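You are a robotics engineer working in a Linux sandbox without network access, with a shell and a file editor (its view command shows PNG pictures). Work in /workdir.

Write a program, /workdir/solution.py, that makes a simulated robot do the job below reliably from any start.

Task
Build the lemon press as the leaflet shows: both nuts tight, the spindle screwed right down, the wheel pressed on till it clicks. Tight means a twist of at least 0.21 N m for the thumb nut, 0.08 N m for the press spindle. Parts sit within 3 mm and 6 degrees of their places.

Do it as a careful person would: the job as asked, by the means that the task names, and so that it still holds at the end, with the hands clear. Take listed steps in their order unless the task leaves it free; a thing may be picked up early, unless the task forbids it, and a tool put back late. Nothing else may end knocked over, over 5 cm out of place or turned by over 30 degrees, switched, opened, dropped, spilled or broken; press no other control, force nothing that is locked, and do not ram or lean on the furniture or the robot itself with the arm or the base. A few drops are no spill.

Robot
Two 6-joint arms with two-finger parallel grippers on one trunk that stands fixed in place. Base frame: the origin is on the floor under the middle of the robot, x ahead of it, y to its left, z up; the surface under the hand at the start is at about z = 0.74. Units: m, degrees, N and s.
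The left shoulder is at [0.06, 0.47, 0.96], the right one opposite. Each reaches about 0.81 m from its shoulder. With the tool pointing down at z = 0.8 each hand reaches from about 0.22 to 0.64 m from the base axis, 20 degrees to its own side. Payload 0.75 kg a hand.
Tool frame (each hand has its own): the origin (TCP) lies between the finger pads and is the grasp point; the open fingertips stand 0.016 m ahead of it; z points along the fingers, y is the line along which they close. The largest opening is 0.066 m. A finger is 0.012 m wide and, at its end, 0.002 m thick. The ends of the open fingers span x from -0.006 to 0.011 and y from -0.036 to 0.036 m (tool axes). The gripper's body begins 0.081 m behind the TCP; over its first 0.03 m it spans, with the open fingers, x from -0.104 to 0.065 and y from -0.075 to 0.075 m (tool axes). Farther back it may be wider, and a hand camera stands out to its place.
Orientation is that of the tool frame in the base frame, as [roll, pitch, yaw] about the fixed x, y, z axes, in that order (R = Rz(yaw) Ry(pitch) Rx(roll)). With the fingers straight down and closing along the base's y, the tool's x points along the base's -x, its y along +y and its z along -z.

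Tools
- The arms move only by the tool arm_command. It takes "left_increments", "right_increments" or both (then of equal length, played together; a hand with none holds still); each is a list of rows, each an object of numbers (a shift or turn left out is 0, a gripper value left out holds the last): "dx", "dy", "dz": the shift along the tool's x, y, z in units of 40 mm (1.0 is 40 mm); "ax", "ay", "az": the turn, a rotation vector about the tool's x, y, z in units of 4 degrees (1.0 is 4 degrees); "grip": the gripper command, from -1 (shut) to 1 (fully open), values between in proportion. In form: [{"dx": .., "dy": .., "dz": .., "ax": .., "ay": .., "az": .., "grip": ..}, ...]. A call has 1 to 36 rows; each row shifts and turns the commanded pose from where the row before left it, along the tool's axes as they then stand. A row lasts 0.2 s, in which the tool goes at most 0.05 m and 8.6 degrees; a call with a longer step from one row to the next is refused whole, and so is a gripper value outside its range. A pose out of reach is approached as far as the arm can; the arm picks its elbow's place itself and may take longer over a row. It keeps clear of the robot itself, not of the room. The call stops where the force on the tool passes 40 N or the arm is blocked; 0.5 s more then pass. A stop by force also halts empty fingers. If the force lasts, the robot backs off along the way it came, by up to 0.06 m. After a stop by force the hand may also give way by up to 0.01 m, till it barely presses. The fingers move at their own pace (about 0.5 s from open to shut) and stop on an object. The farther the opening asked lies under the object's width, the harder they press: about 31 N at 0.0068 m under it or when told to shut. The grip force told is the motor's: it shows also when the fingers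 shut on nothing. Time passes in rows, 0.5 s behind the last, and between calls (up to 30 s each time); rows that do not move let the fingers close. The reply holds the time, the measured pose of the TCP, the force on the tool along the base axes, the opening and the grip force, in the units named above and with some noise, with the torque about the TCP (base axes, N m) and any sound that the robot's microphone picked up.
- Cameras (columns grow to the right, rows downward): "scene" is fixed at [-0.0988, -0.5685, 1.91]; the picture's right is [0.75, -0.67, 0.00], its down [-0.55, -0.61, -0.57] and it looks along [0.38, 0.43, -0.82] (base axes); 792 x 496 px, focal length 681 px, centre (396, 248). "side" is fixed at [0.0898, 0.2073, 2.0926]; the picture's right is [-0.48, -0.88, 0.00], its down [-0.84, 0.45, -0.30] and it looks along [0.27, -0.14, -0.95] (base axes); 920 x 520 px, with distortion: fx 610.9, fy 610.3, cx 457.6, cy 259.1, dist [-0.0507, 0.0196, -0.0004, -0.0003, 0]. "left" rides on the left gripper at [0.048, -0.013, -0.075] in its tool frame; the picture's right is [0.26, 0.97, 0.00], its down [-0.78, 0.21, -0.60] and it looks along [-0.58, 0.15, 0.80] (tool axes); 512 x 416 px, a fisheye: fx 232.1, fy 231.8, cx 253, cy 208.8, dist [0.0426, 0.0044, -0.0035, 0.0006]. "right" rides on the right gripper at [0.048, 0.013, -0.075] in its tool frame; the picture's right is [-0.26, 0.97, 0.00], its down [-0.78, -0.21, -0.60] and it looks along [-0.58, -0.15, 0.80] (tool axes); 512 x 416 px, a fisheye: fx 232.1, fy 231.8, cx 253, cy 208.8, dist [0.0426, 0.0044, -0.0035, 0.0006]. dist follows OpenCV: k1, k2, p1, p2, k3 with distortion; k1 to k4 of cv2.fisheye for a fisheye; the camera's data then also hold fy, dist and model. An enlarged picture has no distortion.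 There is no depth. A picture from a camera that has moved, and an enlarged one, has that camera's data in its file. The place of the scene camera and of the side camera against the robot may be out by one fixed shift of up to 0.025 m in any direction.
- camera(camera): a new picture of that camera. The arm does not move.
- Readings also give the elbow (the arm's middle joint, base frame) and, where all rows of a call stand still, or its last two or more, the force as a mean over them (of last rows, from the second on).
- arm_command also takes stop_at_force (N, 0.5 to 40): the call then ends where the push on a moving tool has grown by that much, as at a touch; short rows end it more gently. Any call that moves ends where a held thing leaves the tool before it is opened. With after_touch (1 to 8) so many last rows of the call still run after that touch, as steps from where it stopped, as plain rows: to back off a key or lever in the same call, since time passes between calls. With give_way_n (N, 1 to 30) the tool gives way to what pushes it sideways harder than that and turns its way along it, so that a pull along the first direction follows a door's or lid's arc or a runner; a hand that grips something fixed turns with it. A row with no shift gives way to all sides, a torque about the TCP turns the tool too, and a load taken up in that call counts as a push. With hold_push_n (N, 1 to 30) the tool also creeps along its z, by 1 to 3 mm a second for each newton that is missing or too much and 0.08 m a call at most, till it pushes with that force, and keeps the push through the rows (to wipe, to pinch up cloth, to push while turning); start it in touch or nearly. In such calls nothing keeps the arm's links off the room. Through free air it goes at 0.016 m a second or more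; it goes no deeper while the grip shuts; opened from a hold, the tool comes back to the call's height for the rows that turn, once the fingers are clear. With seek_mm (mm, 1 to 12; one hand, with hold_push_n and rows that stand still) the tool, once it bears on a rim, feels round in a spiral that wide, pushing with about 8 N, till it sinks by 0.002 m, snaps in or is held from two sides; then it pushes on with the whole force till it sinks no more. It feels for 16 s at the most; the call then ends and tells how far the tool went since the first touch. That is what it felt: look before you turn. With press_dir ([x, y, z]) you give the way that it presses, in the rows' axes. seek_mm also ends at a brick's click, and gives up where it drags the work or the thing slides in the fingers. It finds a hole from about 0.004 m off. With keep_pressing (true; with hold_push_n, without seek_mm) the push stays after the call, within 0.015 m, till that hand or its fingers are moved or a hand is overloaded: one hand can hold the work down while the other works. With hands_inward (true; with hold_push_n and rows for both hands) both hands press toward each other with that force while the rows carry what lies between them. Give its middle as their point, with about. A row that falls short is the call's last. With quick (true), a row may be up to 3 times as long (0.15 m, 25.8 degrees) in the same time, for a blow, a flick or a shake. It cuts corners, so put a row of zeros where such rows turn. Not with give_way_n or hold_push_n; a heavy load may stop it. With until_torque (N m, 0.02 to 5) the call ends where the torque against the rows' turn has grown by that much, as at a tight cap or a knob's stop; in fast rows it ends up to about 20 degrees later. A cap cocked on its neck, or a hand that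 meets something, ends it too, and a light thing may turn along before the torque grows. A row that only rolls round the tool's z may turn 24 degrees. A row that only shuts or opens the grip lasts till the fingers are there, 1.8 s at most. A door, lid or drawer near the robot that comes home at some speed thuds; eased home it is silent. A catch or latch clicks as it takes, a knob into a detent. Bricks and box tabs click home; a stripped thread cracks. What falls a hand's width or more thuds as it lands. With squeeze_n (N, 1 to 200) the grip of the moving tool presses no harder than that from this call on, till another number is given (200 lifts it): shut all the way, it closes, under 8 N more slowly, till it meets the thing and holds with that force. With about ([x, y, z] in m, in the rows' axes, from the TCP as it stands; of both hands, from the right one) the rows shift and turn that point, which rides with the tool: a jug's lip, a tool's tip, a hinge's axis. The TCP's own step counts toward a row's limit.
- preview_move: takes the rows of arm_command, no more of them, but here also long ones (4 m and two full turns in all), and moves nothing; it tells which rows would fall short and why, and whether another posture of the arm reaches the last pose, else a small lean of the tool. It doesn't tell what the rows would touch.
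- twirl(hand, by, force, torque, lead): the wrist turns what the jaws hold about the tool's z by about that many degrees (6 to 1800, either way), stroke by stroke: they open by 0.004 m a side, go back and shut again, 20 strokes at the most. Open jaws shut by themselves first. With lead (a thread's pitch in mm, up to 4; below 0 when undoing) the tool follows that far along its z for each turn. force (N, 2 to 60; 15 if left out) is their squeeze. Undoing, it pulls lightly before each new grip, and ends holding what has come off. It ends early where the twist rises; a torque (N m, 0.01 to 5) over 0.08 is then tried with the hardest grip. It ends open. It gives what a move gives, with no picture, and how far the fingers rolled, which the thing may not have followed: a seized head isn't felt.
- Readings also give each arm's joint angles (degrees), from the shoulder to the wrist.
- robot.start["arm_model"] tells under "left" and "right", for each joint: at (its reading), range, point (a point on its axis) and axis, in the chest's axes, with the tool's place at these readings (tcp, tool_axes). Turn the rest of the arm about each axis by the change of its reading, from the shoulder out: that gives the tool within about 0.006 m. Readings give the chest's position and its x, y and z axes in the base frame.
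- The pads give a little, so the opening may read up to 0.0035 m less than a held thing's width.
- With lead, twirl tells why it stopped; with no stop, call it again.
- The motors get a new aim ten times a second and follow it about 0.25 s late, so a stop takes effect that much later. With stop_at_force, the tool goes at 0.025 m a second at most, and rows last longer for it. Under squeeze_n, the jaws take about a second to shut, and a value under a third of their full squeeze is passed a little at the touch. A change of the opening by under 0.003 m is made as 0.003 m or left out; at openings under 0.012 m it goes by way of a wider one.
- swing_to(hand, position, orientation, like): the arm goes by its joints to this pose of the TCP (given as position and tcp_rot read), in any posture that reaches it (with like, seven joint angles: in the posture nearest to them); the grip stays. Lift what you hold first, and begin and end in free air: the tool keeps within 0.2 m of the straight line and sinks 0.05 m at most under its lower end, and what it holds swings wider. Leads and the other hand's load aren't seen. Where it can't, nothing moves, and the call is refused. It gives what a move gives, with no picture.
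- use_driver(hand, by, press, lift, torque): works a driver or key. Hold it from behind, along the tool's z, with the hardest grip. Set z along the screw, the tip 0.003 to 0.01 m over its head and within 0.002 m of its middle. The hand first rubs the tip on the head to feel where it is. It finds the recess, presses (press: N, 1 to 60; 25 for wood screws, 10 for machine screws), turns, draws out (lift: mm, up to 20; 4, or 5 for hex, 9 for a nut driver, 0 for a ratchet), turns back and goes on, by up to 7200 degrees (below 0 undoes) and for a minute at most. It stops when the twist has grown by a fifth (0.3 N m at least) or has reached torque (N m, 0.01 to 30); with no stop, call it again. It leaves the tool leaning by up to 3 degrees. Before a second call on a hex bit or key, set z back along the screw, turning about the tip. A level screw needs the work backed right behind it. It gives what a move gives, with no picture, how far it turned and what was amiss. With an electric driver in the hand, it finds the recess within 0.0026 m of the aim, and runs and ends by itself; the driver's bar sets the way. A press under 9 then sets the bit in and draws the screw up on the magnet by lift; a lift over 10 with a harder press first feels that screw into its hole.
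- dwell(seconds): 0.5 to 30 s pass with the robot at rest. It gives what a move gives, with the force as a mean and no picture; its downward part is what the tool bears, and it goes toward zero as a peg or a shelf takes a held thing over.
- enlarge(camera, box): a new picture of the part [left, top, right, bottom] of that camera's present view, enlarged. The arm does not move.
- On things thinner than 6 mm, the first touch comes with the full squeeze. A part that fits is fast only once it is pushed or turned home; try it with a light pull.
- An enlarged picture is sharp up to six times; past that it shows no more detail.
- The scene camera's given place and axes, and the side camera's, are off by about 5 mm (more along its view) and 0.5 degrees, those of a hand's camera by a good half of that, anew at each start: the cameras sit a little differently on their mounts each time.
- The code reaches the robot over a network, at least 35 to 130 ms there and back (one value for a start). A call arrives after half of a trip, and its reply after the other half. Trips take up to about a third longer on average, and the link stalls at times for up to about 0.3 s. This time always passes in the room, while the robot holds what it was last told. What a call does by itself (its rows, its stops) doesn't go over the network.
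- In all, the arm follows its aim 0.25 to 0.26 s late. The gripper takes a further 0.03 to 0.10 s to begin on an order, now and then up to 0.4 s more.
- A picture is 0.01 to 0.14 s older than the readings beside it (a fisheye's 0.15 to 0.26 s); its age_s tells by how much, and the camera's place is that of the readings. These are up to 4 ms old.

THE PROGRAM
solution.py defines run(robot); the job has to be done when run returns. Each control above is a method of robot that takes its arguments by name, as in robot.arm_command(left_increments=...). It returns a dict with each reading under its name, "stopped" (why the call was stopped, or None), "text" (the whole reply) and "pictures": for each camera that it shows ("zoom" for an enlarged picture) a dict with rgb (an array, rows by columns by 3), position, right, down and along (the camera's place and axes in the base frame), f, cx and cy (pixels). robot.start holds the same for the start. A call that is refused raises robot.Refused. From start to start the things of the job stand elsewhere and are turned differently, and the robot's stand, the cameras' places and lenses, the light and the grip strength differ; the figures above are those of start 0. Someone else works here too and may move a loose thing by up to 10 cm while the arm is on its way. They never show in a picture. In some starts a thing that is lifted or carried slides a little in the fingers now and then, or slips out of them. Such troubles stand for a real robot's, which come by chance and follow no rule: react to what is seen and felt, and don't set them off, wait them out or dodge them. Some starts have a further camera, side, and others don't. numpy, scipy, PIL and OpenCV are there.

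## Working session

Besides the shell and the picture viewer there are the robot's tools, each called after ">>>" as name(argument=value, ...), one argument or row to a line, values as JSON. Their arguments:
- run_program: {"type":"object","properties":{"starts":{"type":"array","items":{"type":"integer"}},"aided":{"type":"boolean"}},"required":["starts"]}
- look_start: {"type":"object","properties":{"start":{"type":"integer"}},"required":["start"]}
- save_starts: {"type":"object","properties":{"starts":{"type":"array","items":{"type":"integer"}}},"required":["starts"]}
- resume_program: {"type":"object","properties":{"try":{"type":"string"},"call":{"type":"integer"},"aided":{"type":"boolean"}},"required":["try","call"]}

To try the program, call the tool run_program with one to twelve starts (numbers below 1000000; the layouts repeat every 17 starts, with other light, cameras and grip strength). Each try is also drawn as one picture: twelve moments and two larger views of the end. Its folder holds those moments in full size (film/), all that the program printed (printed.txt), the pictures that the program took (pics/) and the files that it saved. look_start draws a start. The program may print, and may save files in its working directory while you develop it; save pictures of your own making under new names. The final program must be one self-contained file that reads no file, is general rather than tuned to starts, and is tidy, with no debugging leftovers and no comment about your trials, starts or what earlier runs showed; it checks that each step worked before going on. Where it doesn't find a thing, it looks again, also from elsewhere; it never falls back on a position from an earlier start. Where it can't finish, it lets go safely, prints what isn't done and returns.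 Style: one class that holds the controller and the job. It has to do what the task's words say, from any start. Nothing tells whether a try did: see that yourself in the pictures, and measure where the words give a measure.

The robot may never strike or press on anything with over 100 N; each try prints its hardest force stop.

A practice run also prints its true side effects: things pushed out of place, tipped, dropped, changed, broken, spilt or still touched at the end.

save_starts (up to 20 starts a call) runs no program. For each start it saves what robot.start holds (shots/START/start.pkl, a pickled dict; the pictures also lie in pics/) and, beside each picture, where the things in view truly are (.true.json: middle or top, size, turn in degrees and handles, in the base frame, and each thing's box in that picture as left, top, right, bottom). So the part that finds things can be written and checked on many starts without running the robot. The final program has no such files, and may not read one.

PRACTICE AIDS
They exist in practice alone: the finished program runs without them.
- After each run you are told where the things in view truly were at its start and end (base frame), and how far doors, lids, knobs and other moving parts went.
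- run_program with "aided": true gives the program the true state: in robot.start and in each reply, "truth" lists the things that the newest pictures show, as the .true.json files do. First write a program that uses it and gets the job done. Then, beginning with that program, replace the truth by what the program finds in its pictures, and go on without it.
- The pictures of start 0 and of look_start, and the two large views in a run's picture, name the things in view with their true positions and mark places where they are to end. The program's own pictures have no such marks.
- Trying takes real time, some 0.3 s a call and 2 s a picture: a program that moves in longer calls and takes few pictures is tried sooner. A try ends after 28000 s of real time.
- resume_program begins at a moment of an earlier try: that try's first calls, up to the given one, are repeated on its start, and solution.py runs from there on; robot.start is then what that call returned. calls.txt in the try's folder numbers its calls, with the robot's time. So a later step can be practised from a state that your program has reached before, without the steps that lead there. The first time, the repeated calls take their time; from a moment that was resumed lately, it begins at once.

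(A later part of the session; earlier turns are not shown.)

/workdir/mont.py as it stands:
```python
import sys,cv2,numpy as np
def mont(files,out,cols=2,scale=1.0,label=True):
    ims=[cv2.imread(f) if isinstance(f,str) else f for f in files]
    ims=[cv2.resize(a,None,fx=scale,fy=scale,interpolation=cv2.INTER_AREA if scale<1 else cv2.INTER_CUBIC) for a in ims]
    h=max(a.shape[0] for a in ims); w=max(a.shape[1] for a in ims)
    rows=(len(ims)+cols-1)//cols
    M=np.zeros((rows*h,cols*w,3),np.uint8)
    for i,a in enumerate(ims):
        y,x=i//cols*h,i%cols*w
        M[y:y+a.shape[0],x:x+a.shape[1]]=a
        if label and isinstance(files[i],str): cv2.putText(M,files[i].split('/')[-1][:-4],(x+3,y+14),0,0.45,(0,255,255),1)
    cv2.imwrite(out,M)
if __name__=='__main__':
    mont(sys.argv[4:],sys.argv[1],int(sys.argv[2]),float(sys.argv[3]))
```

```bash
cd /workdir && awk '/===== fit_beam/,0' runs/021_start53/log.txt | cut -c1-190 | head -230
```

```text
===== fit_beam 504 t 704.1 real 948 cpu 116
[504] plan beam -> <right cost 0.64 tilt 15/15 carry>  
[504 t704]> pick R beam .
 [504 t704]> close_in R beam .
  [506] travel R -> None miss [-1.   1.3  1.9] n2 
  [507] confirm beam -> False [0. 0. 0. 0. 0. 0.] [0.0, 0.0] 
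  TROUBLE close_in the beam is not where it was
[507 t709]> recover
 [507 t709]> search beam
  [507 t709]> look_round [ 522.8 -196.4  770. ]
   [508] travel R -> None miss [ 0.1 -0.4 -3.4] n1 
   [510] travel R -> None miss [0.3 1.  0.8] n1 
   [512] travel R -> None miss [-0.5 -0.4 -2.4] n1 
  [513] confirm beam -> False [0. 0. 0. 0. 0. 0.] [0.0, 0.0] 
  [513] confirm beam -> False [0. 0. 0. 0. 0. 0.] [0.0, 0.0] 
  [513] confirm beam -> False [0. 0. 0. 0. 0. 0.] [0.0, 0.0] 
  [513] find beam -> True [ 504.2 -143.6  740.    93.     0.     0. ] cpu0.9
[513] plan beam -> <right cost 0.60 tilt 15/15 carry>  
[513 t721]> pick R beam .
 [513 t721]> close_in R beam .
  [514] travel R -> None miss [1.  0.2 1.6] n1 
  [515] confirm beam -> True [-0.3  0.  -0.1  0.   0.  -0. ] [1.0, [0.81, 0.91, 0.56]] 
  [517] confirm beam -> True [ 0.1 -0.1  0.2 -0.  -0.   0. ] [1.0, [0.79, 0.9, 0.49]] 
  [517] settle R -> None miss [0.9 0.2 2.4] n0 
  [518] settle R -> None miss [-0.1  0.   1.7] n0 
  [519] set_grip R ->  open 29.7 f 32.9 
 [521] confirm beam -> True [ 0.1  0.3  0.3  1.5 -0.1  0. ] [1.0, [0.7, 0.88, 0.28]] 
[521] plan beam -> <right cost 0.29 tilt 14/15 carry>  
[522] travel R -> None miss [-0.2 -0.8 -9.2] n1 cpu0.9
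[523] confirm beam -> True [ 0.   0.  -0.   0.  -0.1  0. ] [0.99, [0.59, 0.88, 0.12]] 
[523] confirm base -> False [0. 0. 0. 0. 0. 0.] [0.8, [0.0, 0.0, 0.0], 0.49] 
[523] confirm pan -> True [ 0.1 -0.2  0.5 -0.   0.   0.1] [0.71, [0.42, 0.73, 0.03]] 
[523] confirm tube -> False [0. 0. 0. 0. 0. 0.] [0.0] 
[523] confirm tube -> False [0. 0. 0. 0. 0. 0.] [0.0] 
[524] travel R -> None miss [-0.2 -2.2 -5.8] n1 
[524 t739]> put_in R . [  0.    0.  103.8 180.    0.    0. ]
 [524 t739]> line_up R . [  0.    0.  103.8 180.    0.    0. ] (0,0)
  [526] confirm beam -> True [-0.1  0.   0.1  0.1  0.  -0. ] [0.98, [0.58, 0.89, 0.1]] 
  [526] confirm base -> False [0. 0. 0. 0. 0. 0.] [0.95, [0.0, 0.0, 0.0], 0.78, [0.0, 0.0, 0.0]] 
  [526] confirm pan -> True [-0.5  0.4  0.7  0.1  0.1  0. ] [0.74, [0.63, 0.81, 0.08]] 
  [526] confirm tube -> False [0. 0. 0. 0. 0. 0.] [0.0] 
  [526] confirm tube -> False [0. 0. 0. 0. 0. 0.] [0.0] 
  [530] settle R -> None miss [-0.3 -1.  -5. ] n4 
 [531] lower R -> 0.59 miss [-0.1 -0.7  0.6] n1 
 [532] confirm beam -> True [-0.1  0.   0.1 -0.   0.1  0. ] [0.99, [0.59, 0.89, 0.1]] 
 [535] lower R -> 10.82 miss [ 0.6 -0.4 10.8] n3 
 TROUBLE put_in the beam sticks on its way in
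[536 t752]> recover
 [537] confirm beam -> True [-0.3 -0.1  0.1 -0.1 -2.   0.1] [0.81, [0.6, 0.88, 0.05]] 
[537] plan beam -> <right cost 0.29 tilt 14/13 carry>  
[538] travel R -> None miss [-0.2 -1.3 -3.2] n1 
[539] confirm beam -> True [ 0.4 -0.  -0.2 -0.1 -2.6  0. ] [0.98, [0.61, 0.87, 0.06]] 
[539] confirm base -> True [-0.5 -0.3  0.2 -0.   0.1 -0.1] [0.97, [0.53, 0.7, 0.4]] 
[539] confirm pan -> False [0. 0. 0. 0. 0. 0.] [0.51] 
[539] confirm tube -> False [0. 0. 0. 0. 0. 0.] [0.0] 
[539] confirm tube -> False [0. 0. 0. 0. 0. 0.] [0.0] 
[540] travel R -> None miss [-0.1 -0.9 -2.4] n1 
[540 t756]> put_in R . [  0.    0.  103.8 180.    0.    0. ]
 [540 t756]> line_up R . [  0.    0.  103.8 180.    0.    0. ] (0,0)
  [542] confirm beam -> True [ 0.  -0.  -0.   0.1 -0.1  0. ] [0.9, [0.61, 0.88, 0.1]] 
  [542] confirm base -> True [-0.   0.2  0.5  0.   0.   0. ] [0.94, [0.57, 0.78, 0.48]] 
  [542] confirm pan -> False [0. 0. 0. 0. 0. 0.] [0.55] 
  [542] confirm tube -> False [0. 0. 0. 0. 0. 0.] [0.0] 
  [542] confirm tube -> False [0. 0. 0. 0. 0. 0.] [0.0] 
  [545] settle R -> None miss [-0.1  0.2 -1. ] n3 
 [546] lower R -> -3.66 miss [-1.  -0.6 -3.7] n1 
 [547] confirm beam -> True [ 0. -0. -0.  0. -0.  0.] [0.99, [0.62, 0.88, 0.11]] 
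 [549] lower R -> 1.38 miss [0.1 0.3 1.4] n2 
 [550] set_grip R ->  open 39.9 f 0.1 
 [551 t768]> check_seat R beam .
  [552] confirm base -> True [ 0.2  0.6  0.8  0.1  0.  -0. ] [0.77, [0.79, 0.81, 0.47]] 
  [552] confirm pan -> True [-0.3  0.1  0.1 -0.   0.   0. ] [0.83, [0.91, 0.76, 0.1]] 
  [552] confirm tube -> False [0. 0. 0. 0. 0. 0.] [0.0] 
  [552] confirm tube -> False [0. 0. 0. 0. 0. 0.] [0.0] 
  [552] confirm beam -> True [ 0.3 -0.3 -0.6 -0.5 -0.1 -0.1] [0.94, [0.81, 0.86, 0.16]] 
  [552] confirm beam -> True [ 0.1 -0.2 -0.2 -0.1  0.  -0.1] [0.92, [0.81, 0.86, 0.16]] 
===== fit_nuts 552 t 767.5 real 1027 cpu 124
[552] plan nut -> <left cost 0.42 tilt 0/0 twirl>  cpu0.7
[552 t768]> pick L nut .
 [554] travel R -> None miss [ 0.7 -0.9  3.7] n2 
 [554 t774]> close_in L nut .
  [555] travel L -> None miss [ 1.6 -0.8  1.6] n1 
  [556] confirm nut -> True [ 0.9  0.7 -0.1  0.  -0.   0. ] [0.68, [0.96, 0.8, 0.9], 0.69] 
  [558] confirm nut -> True [-0.1  0.4 -0.1  0.   0.   0. ] [0.68, [0.95, 0.76, 0.87], 0.68] 
  [558] settle L -> None miss [ 1.2 -0.9  2. ] n0 
  [563] settle L -> None miss [-0.9 -0.1 -1.6] n4 
  [564] set_grip L ->  open 28.5 f 32.8 
 [566] confirm nut -> True [-0.1  0.5 -0.1 -0.5  0.4  0. ] [0.78, [0.87, 0.72, 0.82]] 
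[566] plan nut -> <left cost 0.19 tilt 1/0 twirl>  
[567] travel L -> None miss [-0.8 -0.4 -0.5] n1 cpu1.2
[568] confirm nut -> True [-0.1 -0.3 -0.3 -0.6  0.3  0. ] [0.83, [0.75, 0.74, 0.0]] 
[568] confirm base -> True [-0.1 -0.2 -0.  -0.   0.  -0. ] [0.75, [0.72, 0.76, 0.61], 0.73] 
[568] confirm beam -> True [ 0.2 -0.2 -0.2 -0.   0.  -0.1] [0.95, [0.88, 0.87, 0.36]] 
[568 t793]> start_thread L . [-93.    0.  123.8  90.    0.    0. ]
 [569] travel L -> None miss [-0.8  0.6 -1.4] n1 
 [570] confirm nut -> True [-0.  -0.2 -0.2 -0.7  0.1 -0. ] [0.8, [0.83, 0.74, 0.42]] 
 [570] confirm base -> True [-0.4  0.3  0.6  0.  -0.   0.1] [0.97, [0.57, 0.81, 0.57]] 
 [570] confirm beam -> True [ 0.1 -0.1 -0.2  0.1 -0.   0. ] [0.86, [0.47, 0.55, 0.14]] 
 [570 t800]> line_up L . [-93.    0.  123.8 -87.3   0.    0. ] (0,0)
  [572] confirm nut -> True [ 0.  -0.2 -0.3 -0.6 -0.1 -0. ] [0.91, [0.8, 0.75, 0.43]] 
  [572] confirm base -> True [-0.  -0.3 -0.1 -0.   0.   0. ] [1.0, [0.55, 0.83, 0.56]] 
  [572] confirm beam -> True [ 0.   0.  -0.2  0.1 -0.  -0. ] [0.9, [0.44, 0.54, 0.12]] 
  [576] settle L -> None miss [-0.3  1.7 -0.5] n4 
 [577] lower L -> 0.43 miss [ 0.6 -0.   0.4] n1 
 [578] confirm nut -> True [-0.   0.2  0.  -0.1  0.2  0. ] [0.83, [0.62, 0.74, 0.34]] 
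 [579] lower L -> 0.58 miss [ 0.7 -0.3  0.6] n1 
 [581] confirm nut -> True [ 0.1 -0.6 -0.2 -0.9 -0.2 -0. ] [0.93, [0.67, 0.84, 0.0]] 
 [583] set_grip L ->  open 43.5 f 0.1 
[583 t814]> screw_home nut .
 [586] confirm base -> True [-0.3  0.3  0.7  0.  -0.   0. ] [0.94, [0.58, 0.84, 0.51]] 
 [586] confirm nut -> True [ 0.1 -0.1 -5.7  0.   0.1  0. ] [0.75, [0.76, 0.84, 0.42]] 
 [587] settle L -> None miss [ 0.  -0.7  0.3] n1 
 [588] set_grip L ->  open 29.1 f 12.4 
 [588] take_thread L nut -> None z 122.1 tcp [ 1.   0.7 18.7] 
 [589] stroke L -> 0.00 wound 289 
 [590] set_grip L ->  open 43.8 f 0.1 
 [592] confirm base -> True [ 0.1  0.3  0.5  0.  -0.  -0. ] [0.96, [0.55, 0.84, 0.49]] 
 [592] confirm nut -> True [ 0.2 -0.1 -0.7  0.   0.   0. ] [0.6, [0.65, 0.78, 0.5]] 
 [592] settle L -> None miss [-0.3 -0.8 -0.3] n0 
 [593] set_grip L ->  open 29.4 f 12.3 
 [593] take_thread L nut -> None z 121.4 tcp [ 1.  -0.2 18.6] 
 [594] stroke L -> 0.02 wound 290 
 [595] set_grip L ->  open 44.4 f 0.0 
 [597] confirm base -> True [-0.1  0.1  0.5  0.  -0.  -0. ] [0.98, [0.55, 0.83, 0.48]] 
 [597] confirm nut -> True [ 0.3 -0.1  0.1  0.   0.   0. ] [0.7, [0.58, 0.77, 0.47]] 
 [599] settle L -> None miss [-0.   0.5 -1. ] n2 
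 [600] set_grip L ->  open 29.1 f 11.7 
 [600] take_thread L nut -> None z 121.3 tcp [-1.3 -0.3 18. ] 
 [601] stroke L -> 0.00 wound 289 
 [602] set_grip L ->  open 44.1 f 0.0 
 [605] confirm base -> True [-0.1  0.2  0.2  0.   0.   0. ] [0.95, [0.53, 0.85, 0.49]] 
 [605] confirm nut -> True [ 0.   0.1 -0.2 -0.   0.  -0. ] [0.71, [0.62, 0.8, 0.46]] 
 [609] settle L -> None miss [ 0.4  0.4 -1.6] n4 
 [610] set_grip L ->  open 30.3 f 12.7 
 [610] take_thread L nut -> None z 121.1 tcp [ 0.6  0.5 17.6] 
 [611] stroke L -> 0.13 wound 9 
 [612] set_grip L ->  open 44.4 f 0.1 
 [616] confirm base -> True [-0.   0.2  0.5  0.  -0.  -0. ] [0.98, [0.53, 0.81, 0.46]] 
 [616] confirm nut -> True [ 0.   0.1  0.1 -0.   0.  -0. ] [0.71, [0.59, 0.77, 0.47]] 
 [620] settle L -> None miss [ 0.3  0.  -0.7] n4 
 [621] set_grip L ->  open 29.1 f 32.9 
 [621] take_thread L nut -> None z 121.2 tcp [-0.3  0.1 18. ] 
 [622] stroke L -> 0.10 wound 1 
 [623] stroke L -> 0.02 wound 3 
 [624] stroke L -> 0.06 wound 5 
 [625] stroke L -> 0.03 wound 7 
 [626] stroke L -> 0.05 wound 9 
 [627] stroke L -> 0.02 wound 11 
 [628] stroke L -> 0.09 wound 13 
 [629] stroke L -> 0.08 wound 15 
 [630] stroke L -> 0.04 wound 17 
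 [631] stroke L -> 0.05 wound 19 
 [632] stroke L -> 0.05 wound 21 
 [633] stroke L -> 0.05 wound 23 
 [634] stroke L -> 0.05 wound 25 
 [636] set_grip L ->  open 42.9 f 0.0 
 TROUBLE screw_home the nut is not tight
[636 t890]> recover
[636 t890]> screw_home nut .
 [638] confirm base -> True [ 0.1 -0.3  0.4  0.   0.   0. ] [0.96, [0.5, 0.8, 0.45]] 
 [638] confirm nut -> True [ 0.2 -0.   1.4  0.   0.   0. ] [0.94, [0.57, 0.78, 0.5]] 
 [642] settle L -> None miss [-0.3 -0.3  2.2] n4 
 [643] set_grip L ->  open 29.1 f 12.0 
 [643] take_thread L nut -> None z 122.5 tcp [ 0.4 -0.3 21.5] 
 [644] stroke L -> 0.01 wound 289 
 [645] set_grip L ->  open 44.1 f 0.0 
 [647] confirm base -> True [-0.1  0.2  0.4  0.   0.  -0. ] [0.96, [0.54, 0.84, 0.49]] 
 [647] confirm nut -> True [0.2 0.  0.3 0.  0.  0. ] [0.93, [0.59, 0.79, 0.55]] 
 [650] settle L -> None miss [-0.2  0.3 -0.1] n3 
 [651] set_grip L ->  open 29.4 f 12.7 
 [651] take_thread L nut -> None z 122.8 tcp [-0.7  0.3 18.6] 
 [652] stroke L -> 0.03 wound 289 
 [653] set_grip L ->  open 44.4 f 0.1 
 [655] confirm base -> True [-0.2  0.2  0.3  0.   0.   0. ] [0.95, [0.51, 0.82, 0.46]] 
 [655] confirm nut -> True [-0.   0.2 -0.8 -0.   0.  -0. ] [0.79, [0.61, 0.75, 0.5]] 
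 [659] settle L -> None miss [ 0.2 -0.7 -1.4] n4 
 [660] set_grip L ->  open 29.1 f 11.7 
 [660] take_thread L nut -> None z 122.0 tcp [ 0.7 -0.1 17.2] 
 [661] stroke L -> 0.03 wound 289 
 [662] set_grip L ->  open 44.1 f 0.0 
 [665] confirm base -> True [-0.4 -0.1  0.3  0.   0.  -0. ] [0.93, [0.53, 0.82, 0.48]] 
 [665] confirm nut -> True [ 0.1  0.1  0.9 -0.   0.  -0. ] [0.84, [0.59, 0.77, 0.53]] 
 [666] settle L -> None miss [-0.2 -0.3  0.4] n1 
 [667] set_grip L ->  open 29.1 f 11.7 
 [667] take_thread L nut -> None z 122.9 tcp [ 0.1 -0.4 18.4] 
 [668] stroke L -> 0.00 wound 289 
 [669] set_grip L ->  open 43.8 f 0.0 
 [671] confirm base -> True [ 0.  -0.2  0.4  0.   0.  -0. ] [0.96, [0.52, 0.83, 0.46]] 
 [671] confirm nut -> True [ 0.2  0.1 -0.5 -0.   0.  -0. ] [0.83, [0.59, 0.76, 0.53]] 
 [672] settle L -> None miss [ 0.3 -0.3 -0.4] n1 
 [673] set_grip L ->  open 29.1 f 12.3 
 [673] take_thread L nut -> None z 122.3 tcp [ 0.2  0.  18.4] 
 [674] stroke L -> 0.04 wound 289 
 [675] set_grip L ->  open 44.1 f 0.2 
 [678] confirm base -> True [-0.3 -0.3  0.2 -0.   0.   0. ] [0.96, [0.52, 0.82, 0.47]] 
 [678] confirm nut -> True [0.2 0.  0.8 0.  0.  0. ] [0.87, [0.61, 0.79, 0.53]] 
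 [679] settle L -> None miss [ 0.2 -0.2  0.2] n1 
 [680] set_grip L ->  open 29.1 f 10.9 
 [680] take_thread L nut -> None z 123.0 tcp [-0.1  0.  18.6] 
 [681] stroke L -> 0.00 wound 289 
 [682] set_grip L ->  open 44.1 f 0.0 
 [684] confirm base -> True [-0.3 -0.1  0.1  0.   0.  -0. ] [0.91, [0.51, 0.83, 0.47]] 
 [684] confirm nut -> True [ 0.2  0.1 -0.7 -0.   0.  -0. ] [0.84, [0.59, 0.77, 0.53]] 
 [688] settle L -> None miss [-0.6  0.2 -0.6] n4 
 [689] set_grip L ->  open 29.4 f 12.4 
 [689] take_thread L nut -> None z 122.2 tcp [-0.4 -0.2 18.1] 
 [690] stroke L -> 0.03 wound 289 
 [691] set_grip L ->  open 44.4 f 0.0 
 [694] confirm base -> True [-0.4 -0.   0.4  0.   0.  -0. ] [0.97, [0.54, 0.82, 0.49]] 
 [694] confirm nut -> True [ 0.   0.1 -0.5 -0.   0.  -0. ] [0.71, [0.62, 0.79, 0.55]] 
 [698] settle L -> None miss [ 0.4 -0.3  2. ] n4 
 [699] set_grip L ->  open 29.1 f 11.3 
 [699] take_thread L nut -> None z 121.7 tcp [ 0.6  0.1 21. ] 
 [700] stroke L -> 0.02 wound 289 
 [701] set_grip L ->  open 44.1 f 0.1 
 [703] confirm base -> True [-0.1 -0.   0.5  0.   0.   0. ] [0.92, [0.52, 0.84, 0.48]] 
 [703] confirm nut -> True [ 0.2 -0.   0.7  0.   0.   0. ] [0.85, [0.61, 0.79, 0.54]] 
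 [707] settle L -> None miss [ 0.8  0.2 -2.1] n4 
 [708] set_grip L ->  open 29.4 f 12.6 
 [708] take_thread L nut -> None z 122.3 tcp [ 0.   0.6 16.8] 
 [709] stroke L -> 0 wound 290 
 [710] set_grip L ->  open 44.1 f 0.0 
 [713] confirm base -> True [-0.4  0.2  0.3  0.   0.  -0. ] [0.91, [0.52, 0.83, 0.46]] 
 [713] confirm nut -> True [ 0.2 -0.  -0.  -0.   0.   0. ] [0.8, [0.61, 0.76, 0.54]] 
 [717] settle L -> None miss [-0.3  0.  -0.7] n4 
 [718] set_grip L ->  open 29.1 f 12.8 
 [718] take_thread L nut -> None z 122.2 tcp [-0.  -0.3 18. ] 
 [719] stroke L -> 0.01 wound 289 
 [720] set_grip L ->  open 43.8 f 0.1 
 [722] confirm base -> True [-0.1 -0.1  0.3  0.   0.   0. ] [0.94, [0.5, 0.82, 0.45]] 
```

```bash
cd /workdir && cat src/65_screw.py src/70_job.py
```

```text
    # ----------------------------------------------------------------------------------------------- screwing

    @staticmethod
    def wound(arm):
        """How far the wrist has turned from the beginning of a stroke."""
        return arm.joints[5] * JOINT_SIGNS[arm.side][5] + STROKE / 2

    def stroke(self, arm, degrees, pace=23.0, **options):
        """Turns what the fingers hold and gives the twist that it then resists with."""
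        reply = self.roll(arm, degrees, pace, **options)
        return max(reply[arm.side + "_ft_torque"][2], options.get("until_torque", 0) if reply["stopped"] else 0)

    def start_thread(self, arm, goal, seat):
        """Works the load down to its thread, gives it the first turn under a light push and opens the fingers."""
        body, seat = arm.held, seat @ turn("z", self.wound(arm))
        self.travel(arm, self.above(arm, goal, seat, goal.entry + HOVER))
        self.watch_load(arm, goal.marks)
        self.enter(arm, goal, seat)
        for height in np.arange(goal.entry - goal.lead_in - 3.5, goal.thread + 4, -3.5):
            stage = self.above(arm, goal, seat, height)
            self.slide(arm, stage, 3)
            self.roll(arm, 60)
            self.roll(arm, -60)
            if self.where(arm)[2, 3] > stage[2, 3] + 4.5:
                self.back_out(arm, goal, seat, "sticks in its hole")
        if self.lower(arm, self.above(arm, goal, seat, goal.thread - 3), 3) > 6.5:
            self.back_out(arm, goal, seat, "sticks before its thread")
        self.roll(arm, STROKE, until_torque=0.2)
        self.watch_load(arm)
        height = (invert(self.where(goal.parent)) @ self.where(body))[2, 3]
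        self.put(body, goal.parent, shift(*seat[:2, 3], height), [0.2, 0.2, 1, 0.2, 0.2, 0])
        arm.held = None
        self.slide(arm, self.where(arm))
        self.set_grip(arm, arm.grasp.opening)

    def take_thread(self, arm, body, goal, squeeze):
        """Winds the wrist back and shuts the fingers on a part that sits on its thread, wherever the hand is."""
        grasp = next(grasp for grasp in GRASPS[body.kind] if grasp.use == "twirl")

        def wound_back():
            pose = self.where(body) @ grasp.pose
            joints = self.line(arm, pose, pose, 1)[0]
            return pose @ turn("z", -joints[5] * JOINT_SIGNS[arm.side][5] - STROKE / 2)

        if length(self.where(arm)[:3, 3] - wound_back()[:3, 3]) > 12:
            self.park(self.other(arm))
            self.close_in(arm, body, Record(**dict(vars(grasp), pose=invert(self.where(body)) @ wound_back())))
        if arm.opening < grasp.width + 4:
            self.set_grip(arm, grasp.opening)
        self.renew_aim(arm)
        sunk = wound_back()[2, 3] - self.where(arm)[2, 3]
        if sunk > 0.5:
            self.slide(arm, shift(z=sunk + 1) @ self.where(arm), 2, rest=1)
        self.roll(arm, -self.wound(arm), rest=2)
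        self.loosen(body, [0, 0, 1 + goal.pitch / 2, 0, 0, 0])
        if not self.sight(self.look(arm), body):
            self.let_go(arm, grasp.opening)
            self.lost = body
            raise self.Trouble(f"the {body.kind} is not on its thread")
        self.settle(arm, wound_back(), 0.9, height=0.6)
        self.set_grip(arm, 0, squeeze_n=squeeze)
        if abs(arm.opening + 1 - grasp.width) > 3:
            self.let_go(arm, grasp.opening)
            raise self.Trouble(f"the fingers missed the {body.kind}")

    def catch_thread(self, arm, body, goal):
        """Lifts a part that has slid past the start of its thread, and lets it down on that slowly."""
        for height in (goal.thread + 4, goal.thread - 3):
            before = self.where(arm)
            self.slide(arm, shift(z=goal.seat[2, 3] + height - body.pose[2, 3]) @ before, 1.2, rest=1)
            body.pose = shift(z=self.where(arm)[2, 3] - before[2, 3]) @ body.pose
        self.loosen(body, [0, 0, 2, 0, 0, 0])

    def screw_home(self, body, goal):
        """Runs a part down its thread with a light grip, then tightens it in small steps, well past its torque."""
        arm = self.arms[min(goal.sides, key=lambda side: length(self.where(body)[:3, 3] - SHOULDER[side]))]
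        try:
            for _ in range(int(1.5 * goal.thread / goal.pitch * 360 / STROKE) + 3):
                self.take_thread(arm, body, goal, LIGHT_GRIP)
                near = body.pose[2, 3] < goal.seat[2, 3] + 2 + goal.pitch
                if self.stroke(arm, STROKE, 12 if near else 23, until_torque=0.13) >= 0.13:
                    break
            else:
                self.catch_thread(arm, body, goal)
                raise self.Trouble(f"the {body.kind} does not come to its stop")
            self.take_thread(arm, body, goal, goal.grip)
            twists = []
            while len(twists) < 13 and max(twists, default=0) < goal.torque + 0.13:
                twists.append(self.stroke(arm, 2))
            self.roll(arm, (arm.joints - arm.aim)[5] * JOINT_SIGNS[arm.side][5])
        finally:
            self.set_grip(arm, 2 * body.shape.half[0] + 14, squeeze_n=HARD_GRIP)
        if body.pose[2, 3] > goal.seat[2, 3] + 3 or max(twists) < goal.torque + 0.06:
            raise self.Trouble(f"the {body.kind} is not tight")
        self.let_go(arm, arm.opening)

    # ---------------------------------------------------------------------------------------------- searching

    def view_from(self, arm, pose):
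        self.park(self.other(arm))
        self.travel(arm, pose, None if arm.held else WIDEST)
        return self.look(arm)

    def scan(self, stations):
        """Views of the table from those stations at which the hands have room."""
        poses = [(self.arms[side], shift(x, sign * y, z) @ turn("y", 180 - tilt) @ turn("z", sign * twist))
                 for side, sign in zip(BOTH, (-1, 1)) for x, y, z, tilt, twist in stations]
        return [self.view_from(arm, pose) for arm, pose in poses
                if self.room(arm, pose, WIDEST, self.obstacles(*self.arms.values()), arm.held) > 20]

    def survey(self):
        """Finds the parts and what else stands on the table, and calibrates the arms on them.
        A part that stays hidden is searched for again when its turn comes."""
        views, missing = [], [body for body in self.bodies if body.kind in RESTINGS and body.parent is None]
        for stations in STATIONS:
            if missing:
                views += self.scan(stations)
                for view in views[::2]:
                    self.revisit(view)
                    for finger in view.camera.parent.fingers:
                        self.observe(view, finger)
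                missing = [body for body in missing if not self.find(body, views, RESTINGS[body.kind][:1])]
        if self.is_missing(self.base):
            raise self.Trouble("the base cannot be found")
        self.map_clutter(views)

    def look_round(self, spot):
        """Views of a spot from up to three sides, by the hand that is nearer to it."""
        arm, views = min(self.arms.values(), key=lambda arm: length(spot - SHOULDER[arm.side]) + 150 * bool(arm.held)), []
        for twist in (0, 70, -70):
            poses = [leaning(arm.side, spot, tilt, twist) @ shift(z=-distance) for distance in (140, 210, 280) for tilt in range(0, 49, 12)]
            pose = next((pose for pose in poses if self.effort(arm, [pose]) < np.inf
                         and self.room(arm, pose, WIDEST, self.obstacles(arm), arm.held) > 25), None)
            if pose is not None:
                views.append(self.view_from(arm, pose))
        return views

    def count_sightings(self, views, test, *arguments):
        count = 0
        for view in views:
            self.revisit(view)
            count += test(view, *arguments)
        self.revisit(self.latest)
        return count

    def search_near(self, body, spot, restings):
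        """Looks for a body round a spot: where it is believed to be, in the places made for it, and on the table."""
        views = self.look_round(spot)
        if body.parent is None and self.count_sightings(views, self.sight, body) > 1:
            return True
        for parent, pose in body.places:
            if length(self.where(parent)[:3, 3] - spot) < 200:
                self.put(body, parent, pose, np.zeros(6))
                if not self.count_sightings(views, self.sight, self.root_of(parent)):
                    self.search(self.root_of(parent))
                if self.count_sightings(views, self.confirm, body, *SEAT_DOUBTS) > 1:
                    return True
        self.put(body, None, AWAY, np.zeros(6))
        body.rise = RISE
        return self.find(body, views, restings)

    def search(self, body):
        """Looks for a body near where it last was, then all over the table."""
        if not self.is_missing(body):
            body.last_seen = self.where(body)
        restings = RESTINGS[body.kind]
        if body.last_seen is not None:
            restings = [(turn("z", yaw_of(body.last_seen @ invert(resting)) - period / 2) @ resting, period) for resting, period in restings]
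            if self.search_near(body, body.last_seen[:3, 3] * [1, 1, 0] + (TABLE + 30) * UP, restings):
                return
        if not any(self.find(body, self.scan(stations), restings) for stations in STATIONS):
            raise self.Trouble(f"the {body.kind} cannot be found")
        skin = self.skin_of(body, body.pose)[0]
        own = cKDTree(skin[:, :2]).query(self.clutter[:, :2])[0] < 22
        if self.clutter[own, 2].max(initial=0) < skin[:, 2].max() + 60:
            self.clutter = self.clutter[~own]

    # ------------------------------------------------------------------------------------------------ the base

    def base_path(self, target, bend):
        """Poses of the base on its way to a target; the bend tells how late it moves sideways."""
        start = self.where(self.base)
        step = np.r_[target[:2, 3] - start[:2, 3], yaw_of(invert(start) @ target)]
        return [on_table(*np.r_[start[:2, 3], yaw_of(start)] + step * [share, share ** bend, share ** bend])
                for share in np.linspace(0, 1, 25)]

    def awkwardness(self, pose, most_overhang=21):
        """How badly a base at this pose suits the arms: the left works upright all over the pan, the right at its rod."""
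        left, right = (arm.parent.pose[:2, 3] for arm in self.arms.values())
        left, right, rod = length(np.array([pose[:2, 3] - left, pose[:2, 3] - right, (pose @ shift(ROD_OFFSET))[:2, 3] - right]))
        overhang = self.front - place_points(pose, self.base.shape.corners[:12])[:, 0].min()
        return (2 * max(0, left - 535) + 0.5 * max(0, right - 570) + 2 * max(0, overhang + 8) + 0.5 * abs(yaw_of(pose) + 90)
                + 20 * max(0, left - 565) + 10 * max(0, rod - 565) + 8 * max(0, overhang - most_overhang))

    def plan_base(self):
        """The way to the handiest place that the base can be drawn to without meeting anything but the nuts."""
        others = cKDTree(self.obstacles(self.base, *self.nuts, *self.arms.values())[:, :2])
        outline = self.base.shape.points[self.base.shape.points[:, 2] < 2]
        least = min(5, others.query(place_points(self.where(self.base), outline)[:, :2])[0].min() - 1)
        targets = [on_table(*pose) for pose in itertools.product(range(320, 460, 4), range(-40, 170, 4), range(-120, -59, 10))]
        best, best_cost = None, np.inf
        for cost, target in sorted(((self.awkwardness(target, 13), target) for target in targets), key=lambda pair: pair[0]):
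            if cost >= best_cost:
                break
            spare = others.query(place_points(target, outline)[:, :2])[0].min()
            cost += 2 * max(0, 25 - spare)
            if spare > 5 and cost < best_cost:
                for path in (self.base_path(target, bend) for bend in (1, 2.5, 0.5)):
                    if others.query(np.vstack([place_points(pose, outline)[:, :2] for pose in path]))[0].min() > least:
                        best, best_cost = path, cost
                        break
        if best is None:
            raise self.Trouble("there is no room for the base within reach")
        return best

    def rod_grasp(self, arm, path):
        """The grasp of the rod on an arm's side that serves all along the base's way."""
        points = self.obstacles(*self.arms.values(), self.base)
        own = self.skin_of(self.base, path[0])[0]
        grasps = [grasp for grasp in GRASPS["base"] if (grasp.pose[0, 3] > 0) == (arm.side == "right")]
        efforts = [self.effort(arm, self.pick_poses(path[0] @ grasp.pose, 0) + self.pick_poses(path[-1] @ grasp.pose, 0))
                   + abs((path[0] @ grasp.pose)[0, 0]) for grasp in grasps]
        for k in np.argsort(efforts)[:np.isfinite(efforts).sum()]:
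            pose, opening = path[0] @ grasps[k].pose, grasps[k].opening
            if (self.room(arm, pose, opening, own) > 4 and min(self.room(arm, at, opening, points) for at in self.pick_poses(pose, 0)) > 6
                    and self.room(arm, pose, opening, self.obstacles(arm, self.base)) > 25):
                return grasps[k]
        raise self.Trouble("the base's rods are out of reach")

    def draw_base_near(self):
        """Clears the nuts out of the way and draws the base by both rods to where the hands can work upright."""
        path = self.plan_base()
        if self.awkwardness(self.where(self.base)) < self.awkwardness(path[-1]) + 22:
            return
        swept = [place_points(pose, self.base.shape.skin[::20])[:, :2] for pose in path[::3] + [on_table(self.front + 95, 10, 90)]]
        self.nuts.sort(key=lambda nut: -self.where(nut)[1, 3])
        for nut, side in zip(self.nuts, BOTH):
            if min(length(points - self.where(nut)[:2, 3]).min() for points in swept) < 40:
                self.set_aside(nut, self.goal_for(nut, None, None, sides=[side]), swept)
        arms = list(self.arms.values())
        self.park(*arms)
        try:
            for arm in arms:
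                arm.grasp = self.rod_grasp(arm, path)
                self.close_in(arm, self.base, arm.grasp)
            grips = [invert(self.where(self.base)) @ self.where(arm) for arm in arms]
            path = [pose @ pose_of(share * twist_between(path[0], self.where(self.base))) for pose, share in zip(path, np.linspace(1, 0, len(path)))]
            self.play([(arm, self.aims_along(arm, [self.line(arm, pose @ grip, pose @ grip, 1)[0] for pose in path]))
                       for arm, grip in zip(arms, grips)])
            self.play([(arm, np.linspace(arm.aim, arm.aim + self.line(arm, path[-1] @ grip, path[-1] @ grip, 1)[0] - arm.joints, 4))
                       for arm, grip in zip(arms, grips)])
        finally:
            holding = [arm for arm in arms if 2 < arm.opening < 12]
            if len(holding) == 2:
                left, right = (place_points(self.where(arm), np.array([3, 0, 4.1])) for arm in arms)
                self.put(self.base, None, on_table(*(left + right)[:2] / 2, np.arctan2(*(right - left)[1::-1]) / RADIAN),
                         FLAT * [2, 2, 0, 0, 0, 1])
            for arm in holding:
                self.play([(arm, [arm.joints + self.leads(arm, arm.joints).mean(axis=0)])])
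                self.let_go(arm, arm.grasp.opening)
        for arm in arms:
            if not self.sight(self.look(arm), self.base):
                self.lost = self.base
                raise self.Trouble("the base is not where it was drawn to")
        if self.awkwardness(self.where(self.base)) > self.awkwardness(path[-1]) + 30:
            raise self.Trouble("the base has not come along")

    # ------------------------------------------------------------------------------------------------- the job

    def fit_pan(self):
        """The base is drawn near before the pan goes on, and again after it, as the pan may have been in its way."""
        self.persist(self.draw_base_near)
        self.persist(self.carry, self.pan, self.goal_for(self.pan, self.base, shift(z=PLATE_TOP), entry=8, marks=[self.base]))
        self.persist(self.draw_base_near)

    def fit_staves(self):
        for stave, angle in zip(self.staves, range(90, 450, 36)):
            seat = turn("z", angle) @ shift(POCKET_RADIUS, 0, PAN_FLOOR) @ turn("z", 90)
            self.persist(self.carry, stave, self.goal_for(stave, self.pan, seat, entry=BOSS_TOP - PAN_FLOOR, marks=[self.base, self.pan],
                                                          play=[0.4, 0.4, 0.1, 0.5, 0.5, 1.5]))

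    def fit_hoop(self):
        seat = shift(z=PAN_FLOOR + STAVE_LENGTH + 3 - HOOP_HEIGHT)
        self.persist(self.carry, self.hoop, self.goal_for(self.hoop, self.pan, seat, entry=12, drop=5, marks=[self.base, self.pan],
                                                          play=[0.7, 0.7, 0.2, 0.2, 0.2, 0]))

    def fit_ram(self):
        self.persist(self.carry, self.ram, self.goal_for(self.ram, self.pan, shift(z=BOSS_TOP), entry=54, slack=2.8,
                                                         marks=[self.base, self.pan, self.hoop], play=[0.8, 0.8, 0.2, 0.1, 0.1, 0]))

    def fit_tubes(self):
        for tube, x in zip(self.tubes, (-ROD_OFFSET, ROD_OFFSET)):
            self.persist(self.carry, tube, self.goal_for(tube, self.base, shift(x, 0, PLATE_TOP), entry=ROD_TOP - PLATE_TOP,
                                                         marks=[self.base, self.pan]))

    def fit_beam(self):
        height = PLATE_TOP + TUBE_LENGTH
        self.persist(self.carry, self.beam, self.goal_for(self.beam, self.base, shift(z=height), entry=ROD_TOP - height,
                                                          marks=[self.base, self.pan, *self.tubes], play=[0.3, 0.3, 0.2, 0.2, 0.1, 0.2]))

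    def fit_nuts(self):
        height = PLATE_TOP + TUBE_LENGTH + BEAM_HEIGHT
        for nut, x, side in zip(self.nuts, (-ROD_OFFSET, ROD_OFFSET), BOTH):
            goal = self.goal_for(nut, self.base, shift(x, 0, height), entry=ROD_TOP - height, lead_in=4.5, thread=8.7,
                                 uses=["twirl"], sides=[side], marks=[self.base, self.beam], finish=self.start_thread,
                                 pitch=1.25, torque=0.21, grip=HARD_GRIP)
            self.persist(self.carry, nut, goal)
            self.persist(self.screw_home, nut, goal)

    def offer(self, arm, goal, seat):
        """The load stays where it is, for the other hand to take."""

    def bring_spindle(self, goal):
        """The spindle lies on its side, so the right hand takes it by the thread and offers its collar to the left.
        If it sits askew in the left hand, that hands it back first."""
        left, meeting = self.arms["left"], shift(self.where(self.base)[0, 3], 0, TABLE + 205) @ turn("x", -45)
        if not self.seated(self.spindle, goal) and (left.held is not self.spindle or self.is_askew(left)):
            for side in BOTH if left.held is self.spindle else ["right"]:
                self.carry(self.spindle, self.goal_for(self.spindle, None, meeting, uses=["offer"], sides=[side], finish=self.offer))
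        self.carry(self.spindle, goal)

    def fit_spindle(self):
        height = PLATE_TOP + BOSS_TOP + RAM_HEIGHT + THREAD_LENGTH
        goal = self.goal_for(self.spindle, self.base, shift(z=height), entry=PLATE_TOP + TUBE_LENGTH + BEAM_HEIGHT + THREAD_LENGTH - height,
                             thread=10.0, uses=["twirl"], sides=["left"], marks=[self.base, self.beam], finish=self.start_thread,
                             pitch=2.0, torque=0.08, grip=LIGHT_GRIP)
        self.persist(self.bring_spindle, goal)
        self.persist(self.screw_home, self.spindle, goal)

    def press_on(self, arm, goal, seat):
        """Sets the load on its peg and presses ever harder until it clicks."""
        body = arm.held
        self.enter(arm, goal, seat)
        self.lower(arm, self.above(arm, goal, seat, 2))
        try:
            for force in (8, 13, *range(17, 40, 3)):
                if goal.loose:
                    self.push(arm, self.where(body)[:3, 3], force)
                    goal.loose = not self.has_clicked()
        except self.Trouble:
            goal.loose = not self.has_clicked()
        self.push(arm, self.where(body)[:3, 3], 0)
        if goal.loose:
            raise self.Trouble(f"the {body.kind} does not click")
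        self.release(arm, goal, seat)
        self.check_seat(arm, body, goal)

    def has_clicked(self):
        return "snap" in self.latest.heard or "click" in self.latest.heard

    def fit_wheel(self):
        self.persist(self.carry, self.wheel, self.goal_for(self.wheel, self.spindle, shift(z=COLLAR_HEIGHT), entry=STUB_TOP - COLLAR_HEIGHT,
                                                           loose=True, marks=[self.base, self.beam, self.spindle], finish=self.press_on))

    def stand_down(self):
        """Puts down what the hands still hold and takes them clear."""
        for arm in self.arms.values():
            try:
                if arm.held and arm.opening > 0.2:
                    self.put_down(arm)
                elif arm.opening < 12:
                    self.let_go(arm, 30)
                arm.held = None
                self.park(arm)
            except self.Trouble as trouble:
                print(f"The {arm.side} hand is not clear: {trouble}.")

    def build(self):
        """Goes through the leaflet's steps and tells what is not done, should one of them fail."""
        steps = [("finding the parts", self.survey), ("the pan", self.fit_pan), ("the staves", self.fit_staves),
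                 ("the hoop", self.fit_hoop), ("the ram", self.fit_ram), ("the tubes", self.fit_tubes), ("the beam", self.fit_beam),
                 ("the nuts", self.fit_nuts), ("the spindle", self.fit_spindle), ("the wheel", self.fit_wheel)]
        try:
            while steps:
                steps[0][1]()
                del steps[0]
            print("The press is built.")
        except self.Trouble as trouble:
            print(f"Stopped because {trouble}. Not done: {', '.join(name for name, _ in steps)}.")
        self.stand_down()
```

```bash
cd /workdir && awk '/===== fit_pan/,/===== fit_staves/' runs/021_start53/log.txt | cut -c1-190 | head -70; tail -40 runs/021_start53/log.txt | cut -c1-190; cat show.py
```

```text
===== fit_pan 32 t 48.3 real 219 cpu 45
[32 t48]> draw_base_near
 [32] plan_base -> # 1 
 [32 t48]> set_aside nut . #
  [32] plan nut -> <left cost 0.02 tilt 0/0 shift>  
  [32] plan nut -> <left cost 0.02 tilt 0/0 shift>  
  [32 t48]> pick L nut .
   [33] travel R -> None miss [-0.5 -1.3  1.1] n1 
   [33 t83]> close_in L nut .
    [34] travel L -> None miss [ 1.1 -1.2  0.5] n1 
    [35] confirm nut -> True [ 0.9  0.5  0.   0.  -0.   0. ] [0.9, [0.98, 0.92, 0.87]] 
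    [37] confirm nut -> True [ 0.1  0.3  0.1  0.  -0.   0. ] [0.9, [0.98, 0.91, 0.82]] 
    [37] settle L -> None miss [ 0.4 -1.2  0.2] n0 
    [38] settle L -> None miss [ 0.6 -0.1 -0.1] n0 
    [39] set_grip L ->  open 28.5 f 33.2 
   [41] confirm nut -> True [ 0.3  0.3  0.5  0.5 -0.5 -0. ] [0.94, [0.97, 0.9, 0.69]] 
  [41] plan nut -> <left cost 0.01 tilt 0/1 shift>  
  TROUBLE travel the arm was stopped: stopped in row 6 (left hand): the held thing left the tool; the commanded pose is now the measured one
[42 t96]> recover
 [43 t96]> search nut
  [43 t96]> look_round [313.6 143.1 770. ]
   [45] travel L -> None miss [-1.3 -0.5  1.7] n2 
   [47] travel L -> None miss [0.4 1.  0. ] n1 
   [49] travel L -> None miss [0.2 0.4 0.3] n1 
  [50] confirm nut -> False [0. 0. 0. 0. 0. 0.] [0.0, 0.42] 
  [50] confirm nut -> False [0. 0. 0. 0. 0. 0.] [0.0, 0.0] 
  [50] confirm nut -> False [0. 0. 0. 0. 0. 0.] [0.0, 0.0] 
  [50] find nut -> True [376.4 150.9 740.    0.7   0.    0. ] 
[50 t108]> draw_base_near
 [50] plan_base -> # 1 
 [50 t108]> set_aside nut . #
  [50] plan nut -> <left cost 0.35 tilt 0/0 shift>  cpu1.3
  [50] plan nut -> <left cost 0.35 tilt 0/0 shift>  cpu1.3
  [50 t108]> pick L nut .
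   [50 t108]> close_in L nut .
    [51] travel L -> None miss [-0.1  1.1 -0.3] n1 
    [52] confirm nut -> True [-0.3  0.7  0.2  0.  -0.  -0. ] [0.69, [0.95, 0.82, 0.62], 0.69] 
    [54] confirm nut -> True [-0.3 -0.5  0.1 -0.  -0.  -0. ] [0.69, [0.95, 0.79, 0.61], 0.68] 
    [54] settle L -> None miss [0.6 0.5 0.7] n0 
    [57] settle L -> None miss [-0.7 -0.2 -1. ] n2 
    [58] set_grip L ->  open 28.8 f 33.1 
   [60] confirm nut -> True [ 0.1 -0.3  0.4 -0.5 -0.3  0. ] [0.65, [0.92, 0.77, 0.52], 0.67, 0.66, 0.72] 
  [60] plan nut -> <left cost 0.02 tilt 0/0 shift>  
  [61] travel L -> None miss [0.3 0.8 1. ] n1 
  [62] confirm nut -> True [-0.1 -0.  -0.2 -0.1  0.1  0. ] [0.63, [0.94, 0.74, 0.77], 0.63, 0.64, 0.71] 
  [62 t127]> put_in L . [418. 424. 740.  45.   0.   0.]
   [62 t127]> line_up L . [418. 424. 740.  45.   0.   0.] (0,0)
    [64] confirm nut -> True [ 0.  -0.   0.  -0.  -0.2  0. ] [0.69, [0.9, 0.75, 0.61], 0.71, 0.69, 0.77] 
    [67] settle L -> None miss [-0.3 -0.2 -1.1] n3 
   [68] lower L -> 1.02 miss [-0.7  0.6  1. ] n1 
   [70] lower L -> 2.05 miss [-0.3  0.8  2.1] n2 
   [71] set_grip L ->  open 39.6 f 0.0 
   [72 t137]> check_seat L nut .
    [73] confirm nut -> True [ 1.   0.4  0.6 -0.  -0.1 -0. ] [0.73, [1.0, 0.82, 0.86], 0.74] 
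 [73 t137]> set_aside nut . #
  [73] plan nut -> <right cost 0.01 tilt 0/0 shift>  cpu0.6
  [73] plan nut -> <right cost 0.01 tilt 0/0 shift>  cpu0.6
  [73 t137]> pick R nut .
   [75] travel L -> None miss [-0.1 -0.3  2. ] n2 
   [75 t143]> close_in R nut .
    [77] travel R -> None miss [ 1.  -0.9  0.4] n2 
    [78] confirm nut -> True [ 2.   1.3  0.7  0.2 -0.1 -0. ] [0.9, [0.98, 0.92, 0.86]] 
    [80] confirm nut -> True [-0.  -0.1 -0.2 -0.  -0.  -0. ] [0.84, [0.94, 0.89, 0.73]] 
    [80] settle R -> None miss [0.6 1.3 0.9] n0 
    [81] settle R -> None miss [-0.3 -0.3  0.1] n0 
    [82] set_grip R ->  open 28.5 f 32.7 
   [84] confirm nut -> True [ 0.3  0.3  0.6 -0.1 -0.6  0. ] [1.0, [0.9, 0.83, 0.74]] 
  [84] plan nut -> <right cost 0.01 tilt 1/1 shift>  
  [85] travel R -> None miss [ 1.1 -0.7  0.8] n1 
  [86] confirm nut -> True [ 0.1 -0.1  0.2 -0.3 -0.2  0. ] [0.9, [0.98, 0.89, 0.81]] 
  [1109] find nut -> False [    0.     0. -5000.     0.     0.     0.] cpu2.9
  [1110] travel R -> None miss [ 1.9  0.7 -0. ] n1 
  [1111] travel L -> None miss [-1.1 -0.6  0.7] n1 
  [1113] travel L -> None miss [-0.7  0.1 -0.7] n1 
  [1115] travel L -> None miss [-0.6  0.4  0.1] n1 
  [1117] travel L -> None miss [-0.4 -0.9  1.7] n1 
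  [1119] travel L -> None miss [ 0.   1.4 -0.3] n1 
  [1121] travel L -> None miss [-0.5 -0.7 -2.5] n1 
  [1123] travel L -> None miss [ 1.1 -0.4  1.8] n1 
  [1124] travel R -> None miss [-0.6 -0.8  1.1] n1 
  [1126] travel R -> None miss [1.2 0.7 2.2] n1 
  [1128] travel R -> None miss [ 0.6 -0.2  1.6] n1 
  [1130] travel R -> None miss [1.7 0.8 0.9] n1 
  [1132] travel R -> None miss [ 1.1  0.7 -0.1] n1 
  [1134] travel R -> None miss [ 0.3  0.7 -1. ] n1 
  [1135] find nut -> False [    0.     0. -5000.     0.     0.     0.] cpu2.5
  TROUBLE search the nut cannot be found
Traceback (most recent call last):
  File "solution.py", line 2171, in run
    elif isinstance(name,str): getattr(b,name)()
                               ~~~~~~~~~~~~~~~^^
  File "solution.py", line 2013, in fit_nuts
    self.persist(self.screw_home, nut, goal)
    ~~~~~~~~~~~~^^^^^^^^^^^^^^^^^^^^^^^^^^^^
  File "solution.py", line 1676, in persist
    self.recover()
    ~~~~~~~~~~~~^^
  File "solution.py", line 2127, in g
    try: r=f(s,*a,**k)
           ~^^^^^^^^^^
  File "solution.py", line 1703, in recover
    self.search(self.lost)
    ~~~~~~~~~~~^^^^^^^^^^^
  File "solution.py", line 2127, in g
    try: r=f(s,*a,**k)
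           ~^^^^^^^^^^
  File "solution.py", line 1877, in search
    raise self.Trouble(f"the {body.kind} cannot be found")
<run_path>.PressBuilder.Trouble: the nut cannot be found

# show.py run call... [-c x0,y0,x1,y1] [-o] : montage of looks with believed edges overlay
import sys,pickle,numpy as np,cv2
from mont import mont
run=sys.argv[1]; rec=pickle.load(open(f'runs/{run}/rec.pkl','rb')); A=sys.argv[2:]; crop=None; over=False; cols=4; sc=1
if '-c' in A: i=A.index('-c'); crop=list(map(int,A[i+1].split(','))); del A[i:i+2]
if '-s' in A: i=A.index('-s'); sc=float(A[i+1]); del A[i:i+2]
if '-n' in A: i=A.index('-n'); cols=int(A[i+1]); del A[i:i+2]
if '-o' in A: A.remove('-o'); over=True
if over:
    from core import *
    b=PressBuilder(Record(start=dict(rec[0])))
ims=[]
for a in A:
    lo,hi=(map(int,a.split('-')) if '-' in a else (int(a),int(a)))
    for k in range(lo,min(hi+1,len(rec))):
        for c,p in rec[k]['pictures'].items():
            rgb=cv2.imdecode(p['rgb'],1); im=cv2.resize(rgb[...,::-1],None,fx=sc,fy=sc,interpolation=cv2.INTER_CUBIC); im=np.clip(255*(im/255.)**.75,0,255).astype(np.uint8)
            if over and 'belief' in rec[k]:
                B=rec[k]['belief']; cam=[T for kd,T in B if kd=='camera'][c=='right']
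                for (kd,T),body in zip(B,b.bodies):
                    if body.shape is None or kd=='palm': continue
                    Q=place_points(invert(cam)@T,body.shape.points); Q=Q[unit(Q)[:,2]>.1]
                    for u in (b.project(p,Q)+.5)*sc-.5: cv2.circle(im,(int(u[0]*16),int(u[1]*16)),10,(255,0,255),-1,cv2.LINE_AA,4)
            if crop: im=im[int(crop[1]*sc):int(crop[3]*sc),int(crop[0]*sc):int(crop[2]*sc)].copy()
            cv2.putText(im,f'{k}{c[0]}',(3,16),0,.55,(0,255,255),2); ims.append(im)
mont(ims,'v/a.png',cols,1)
```

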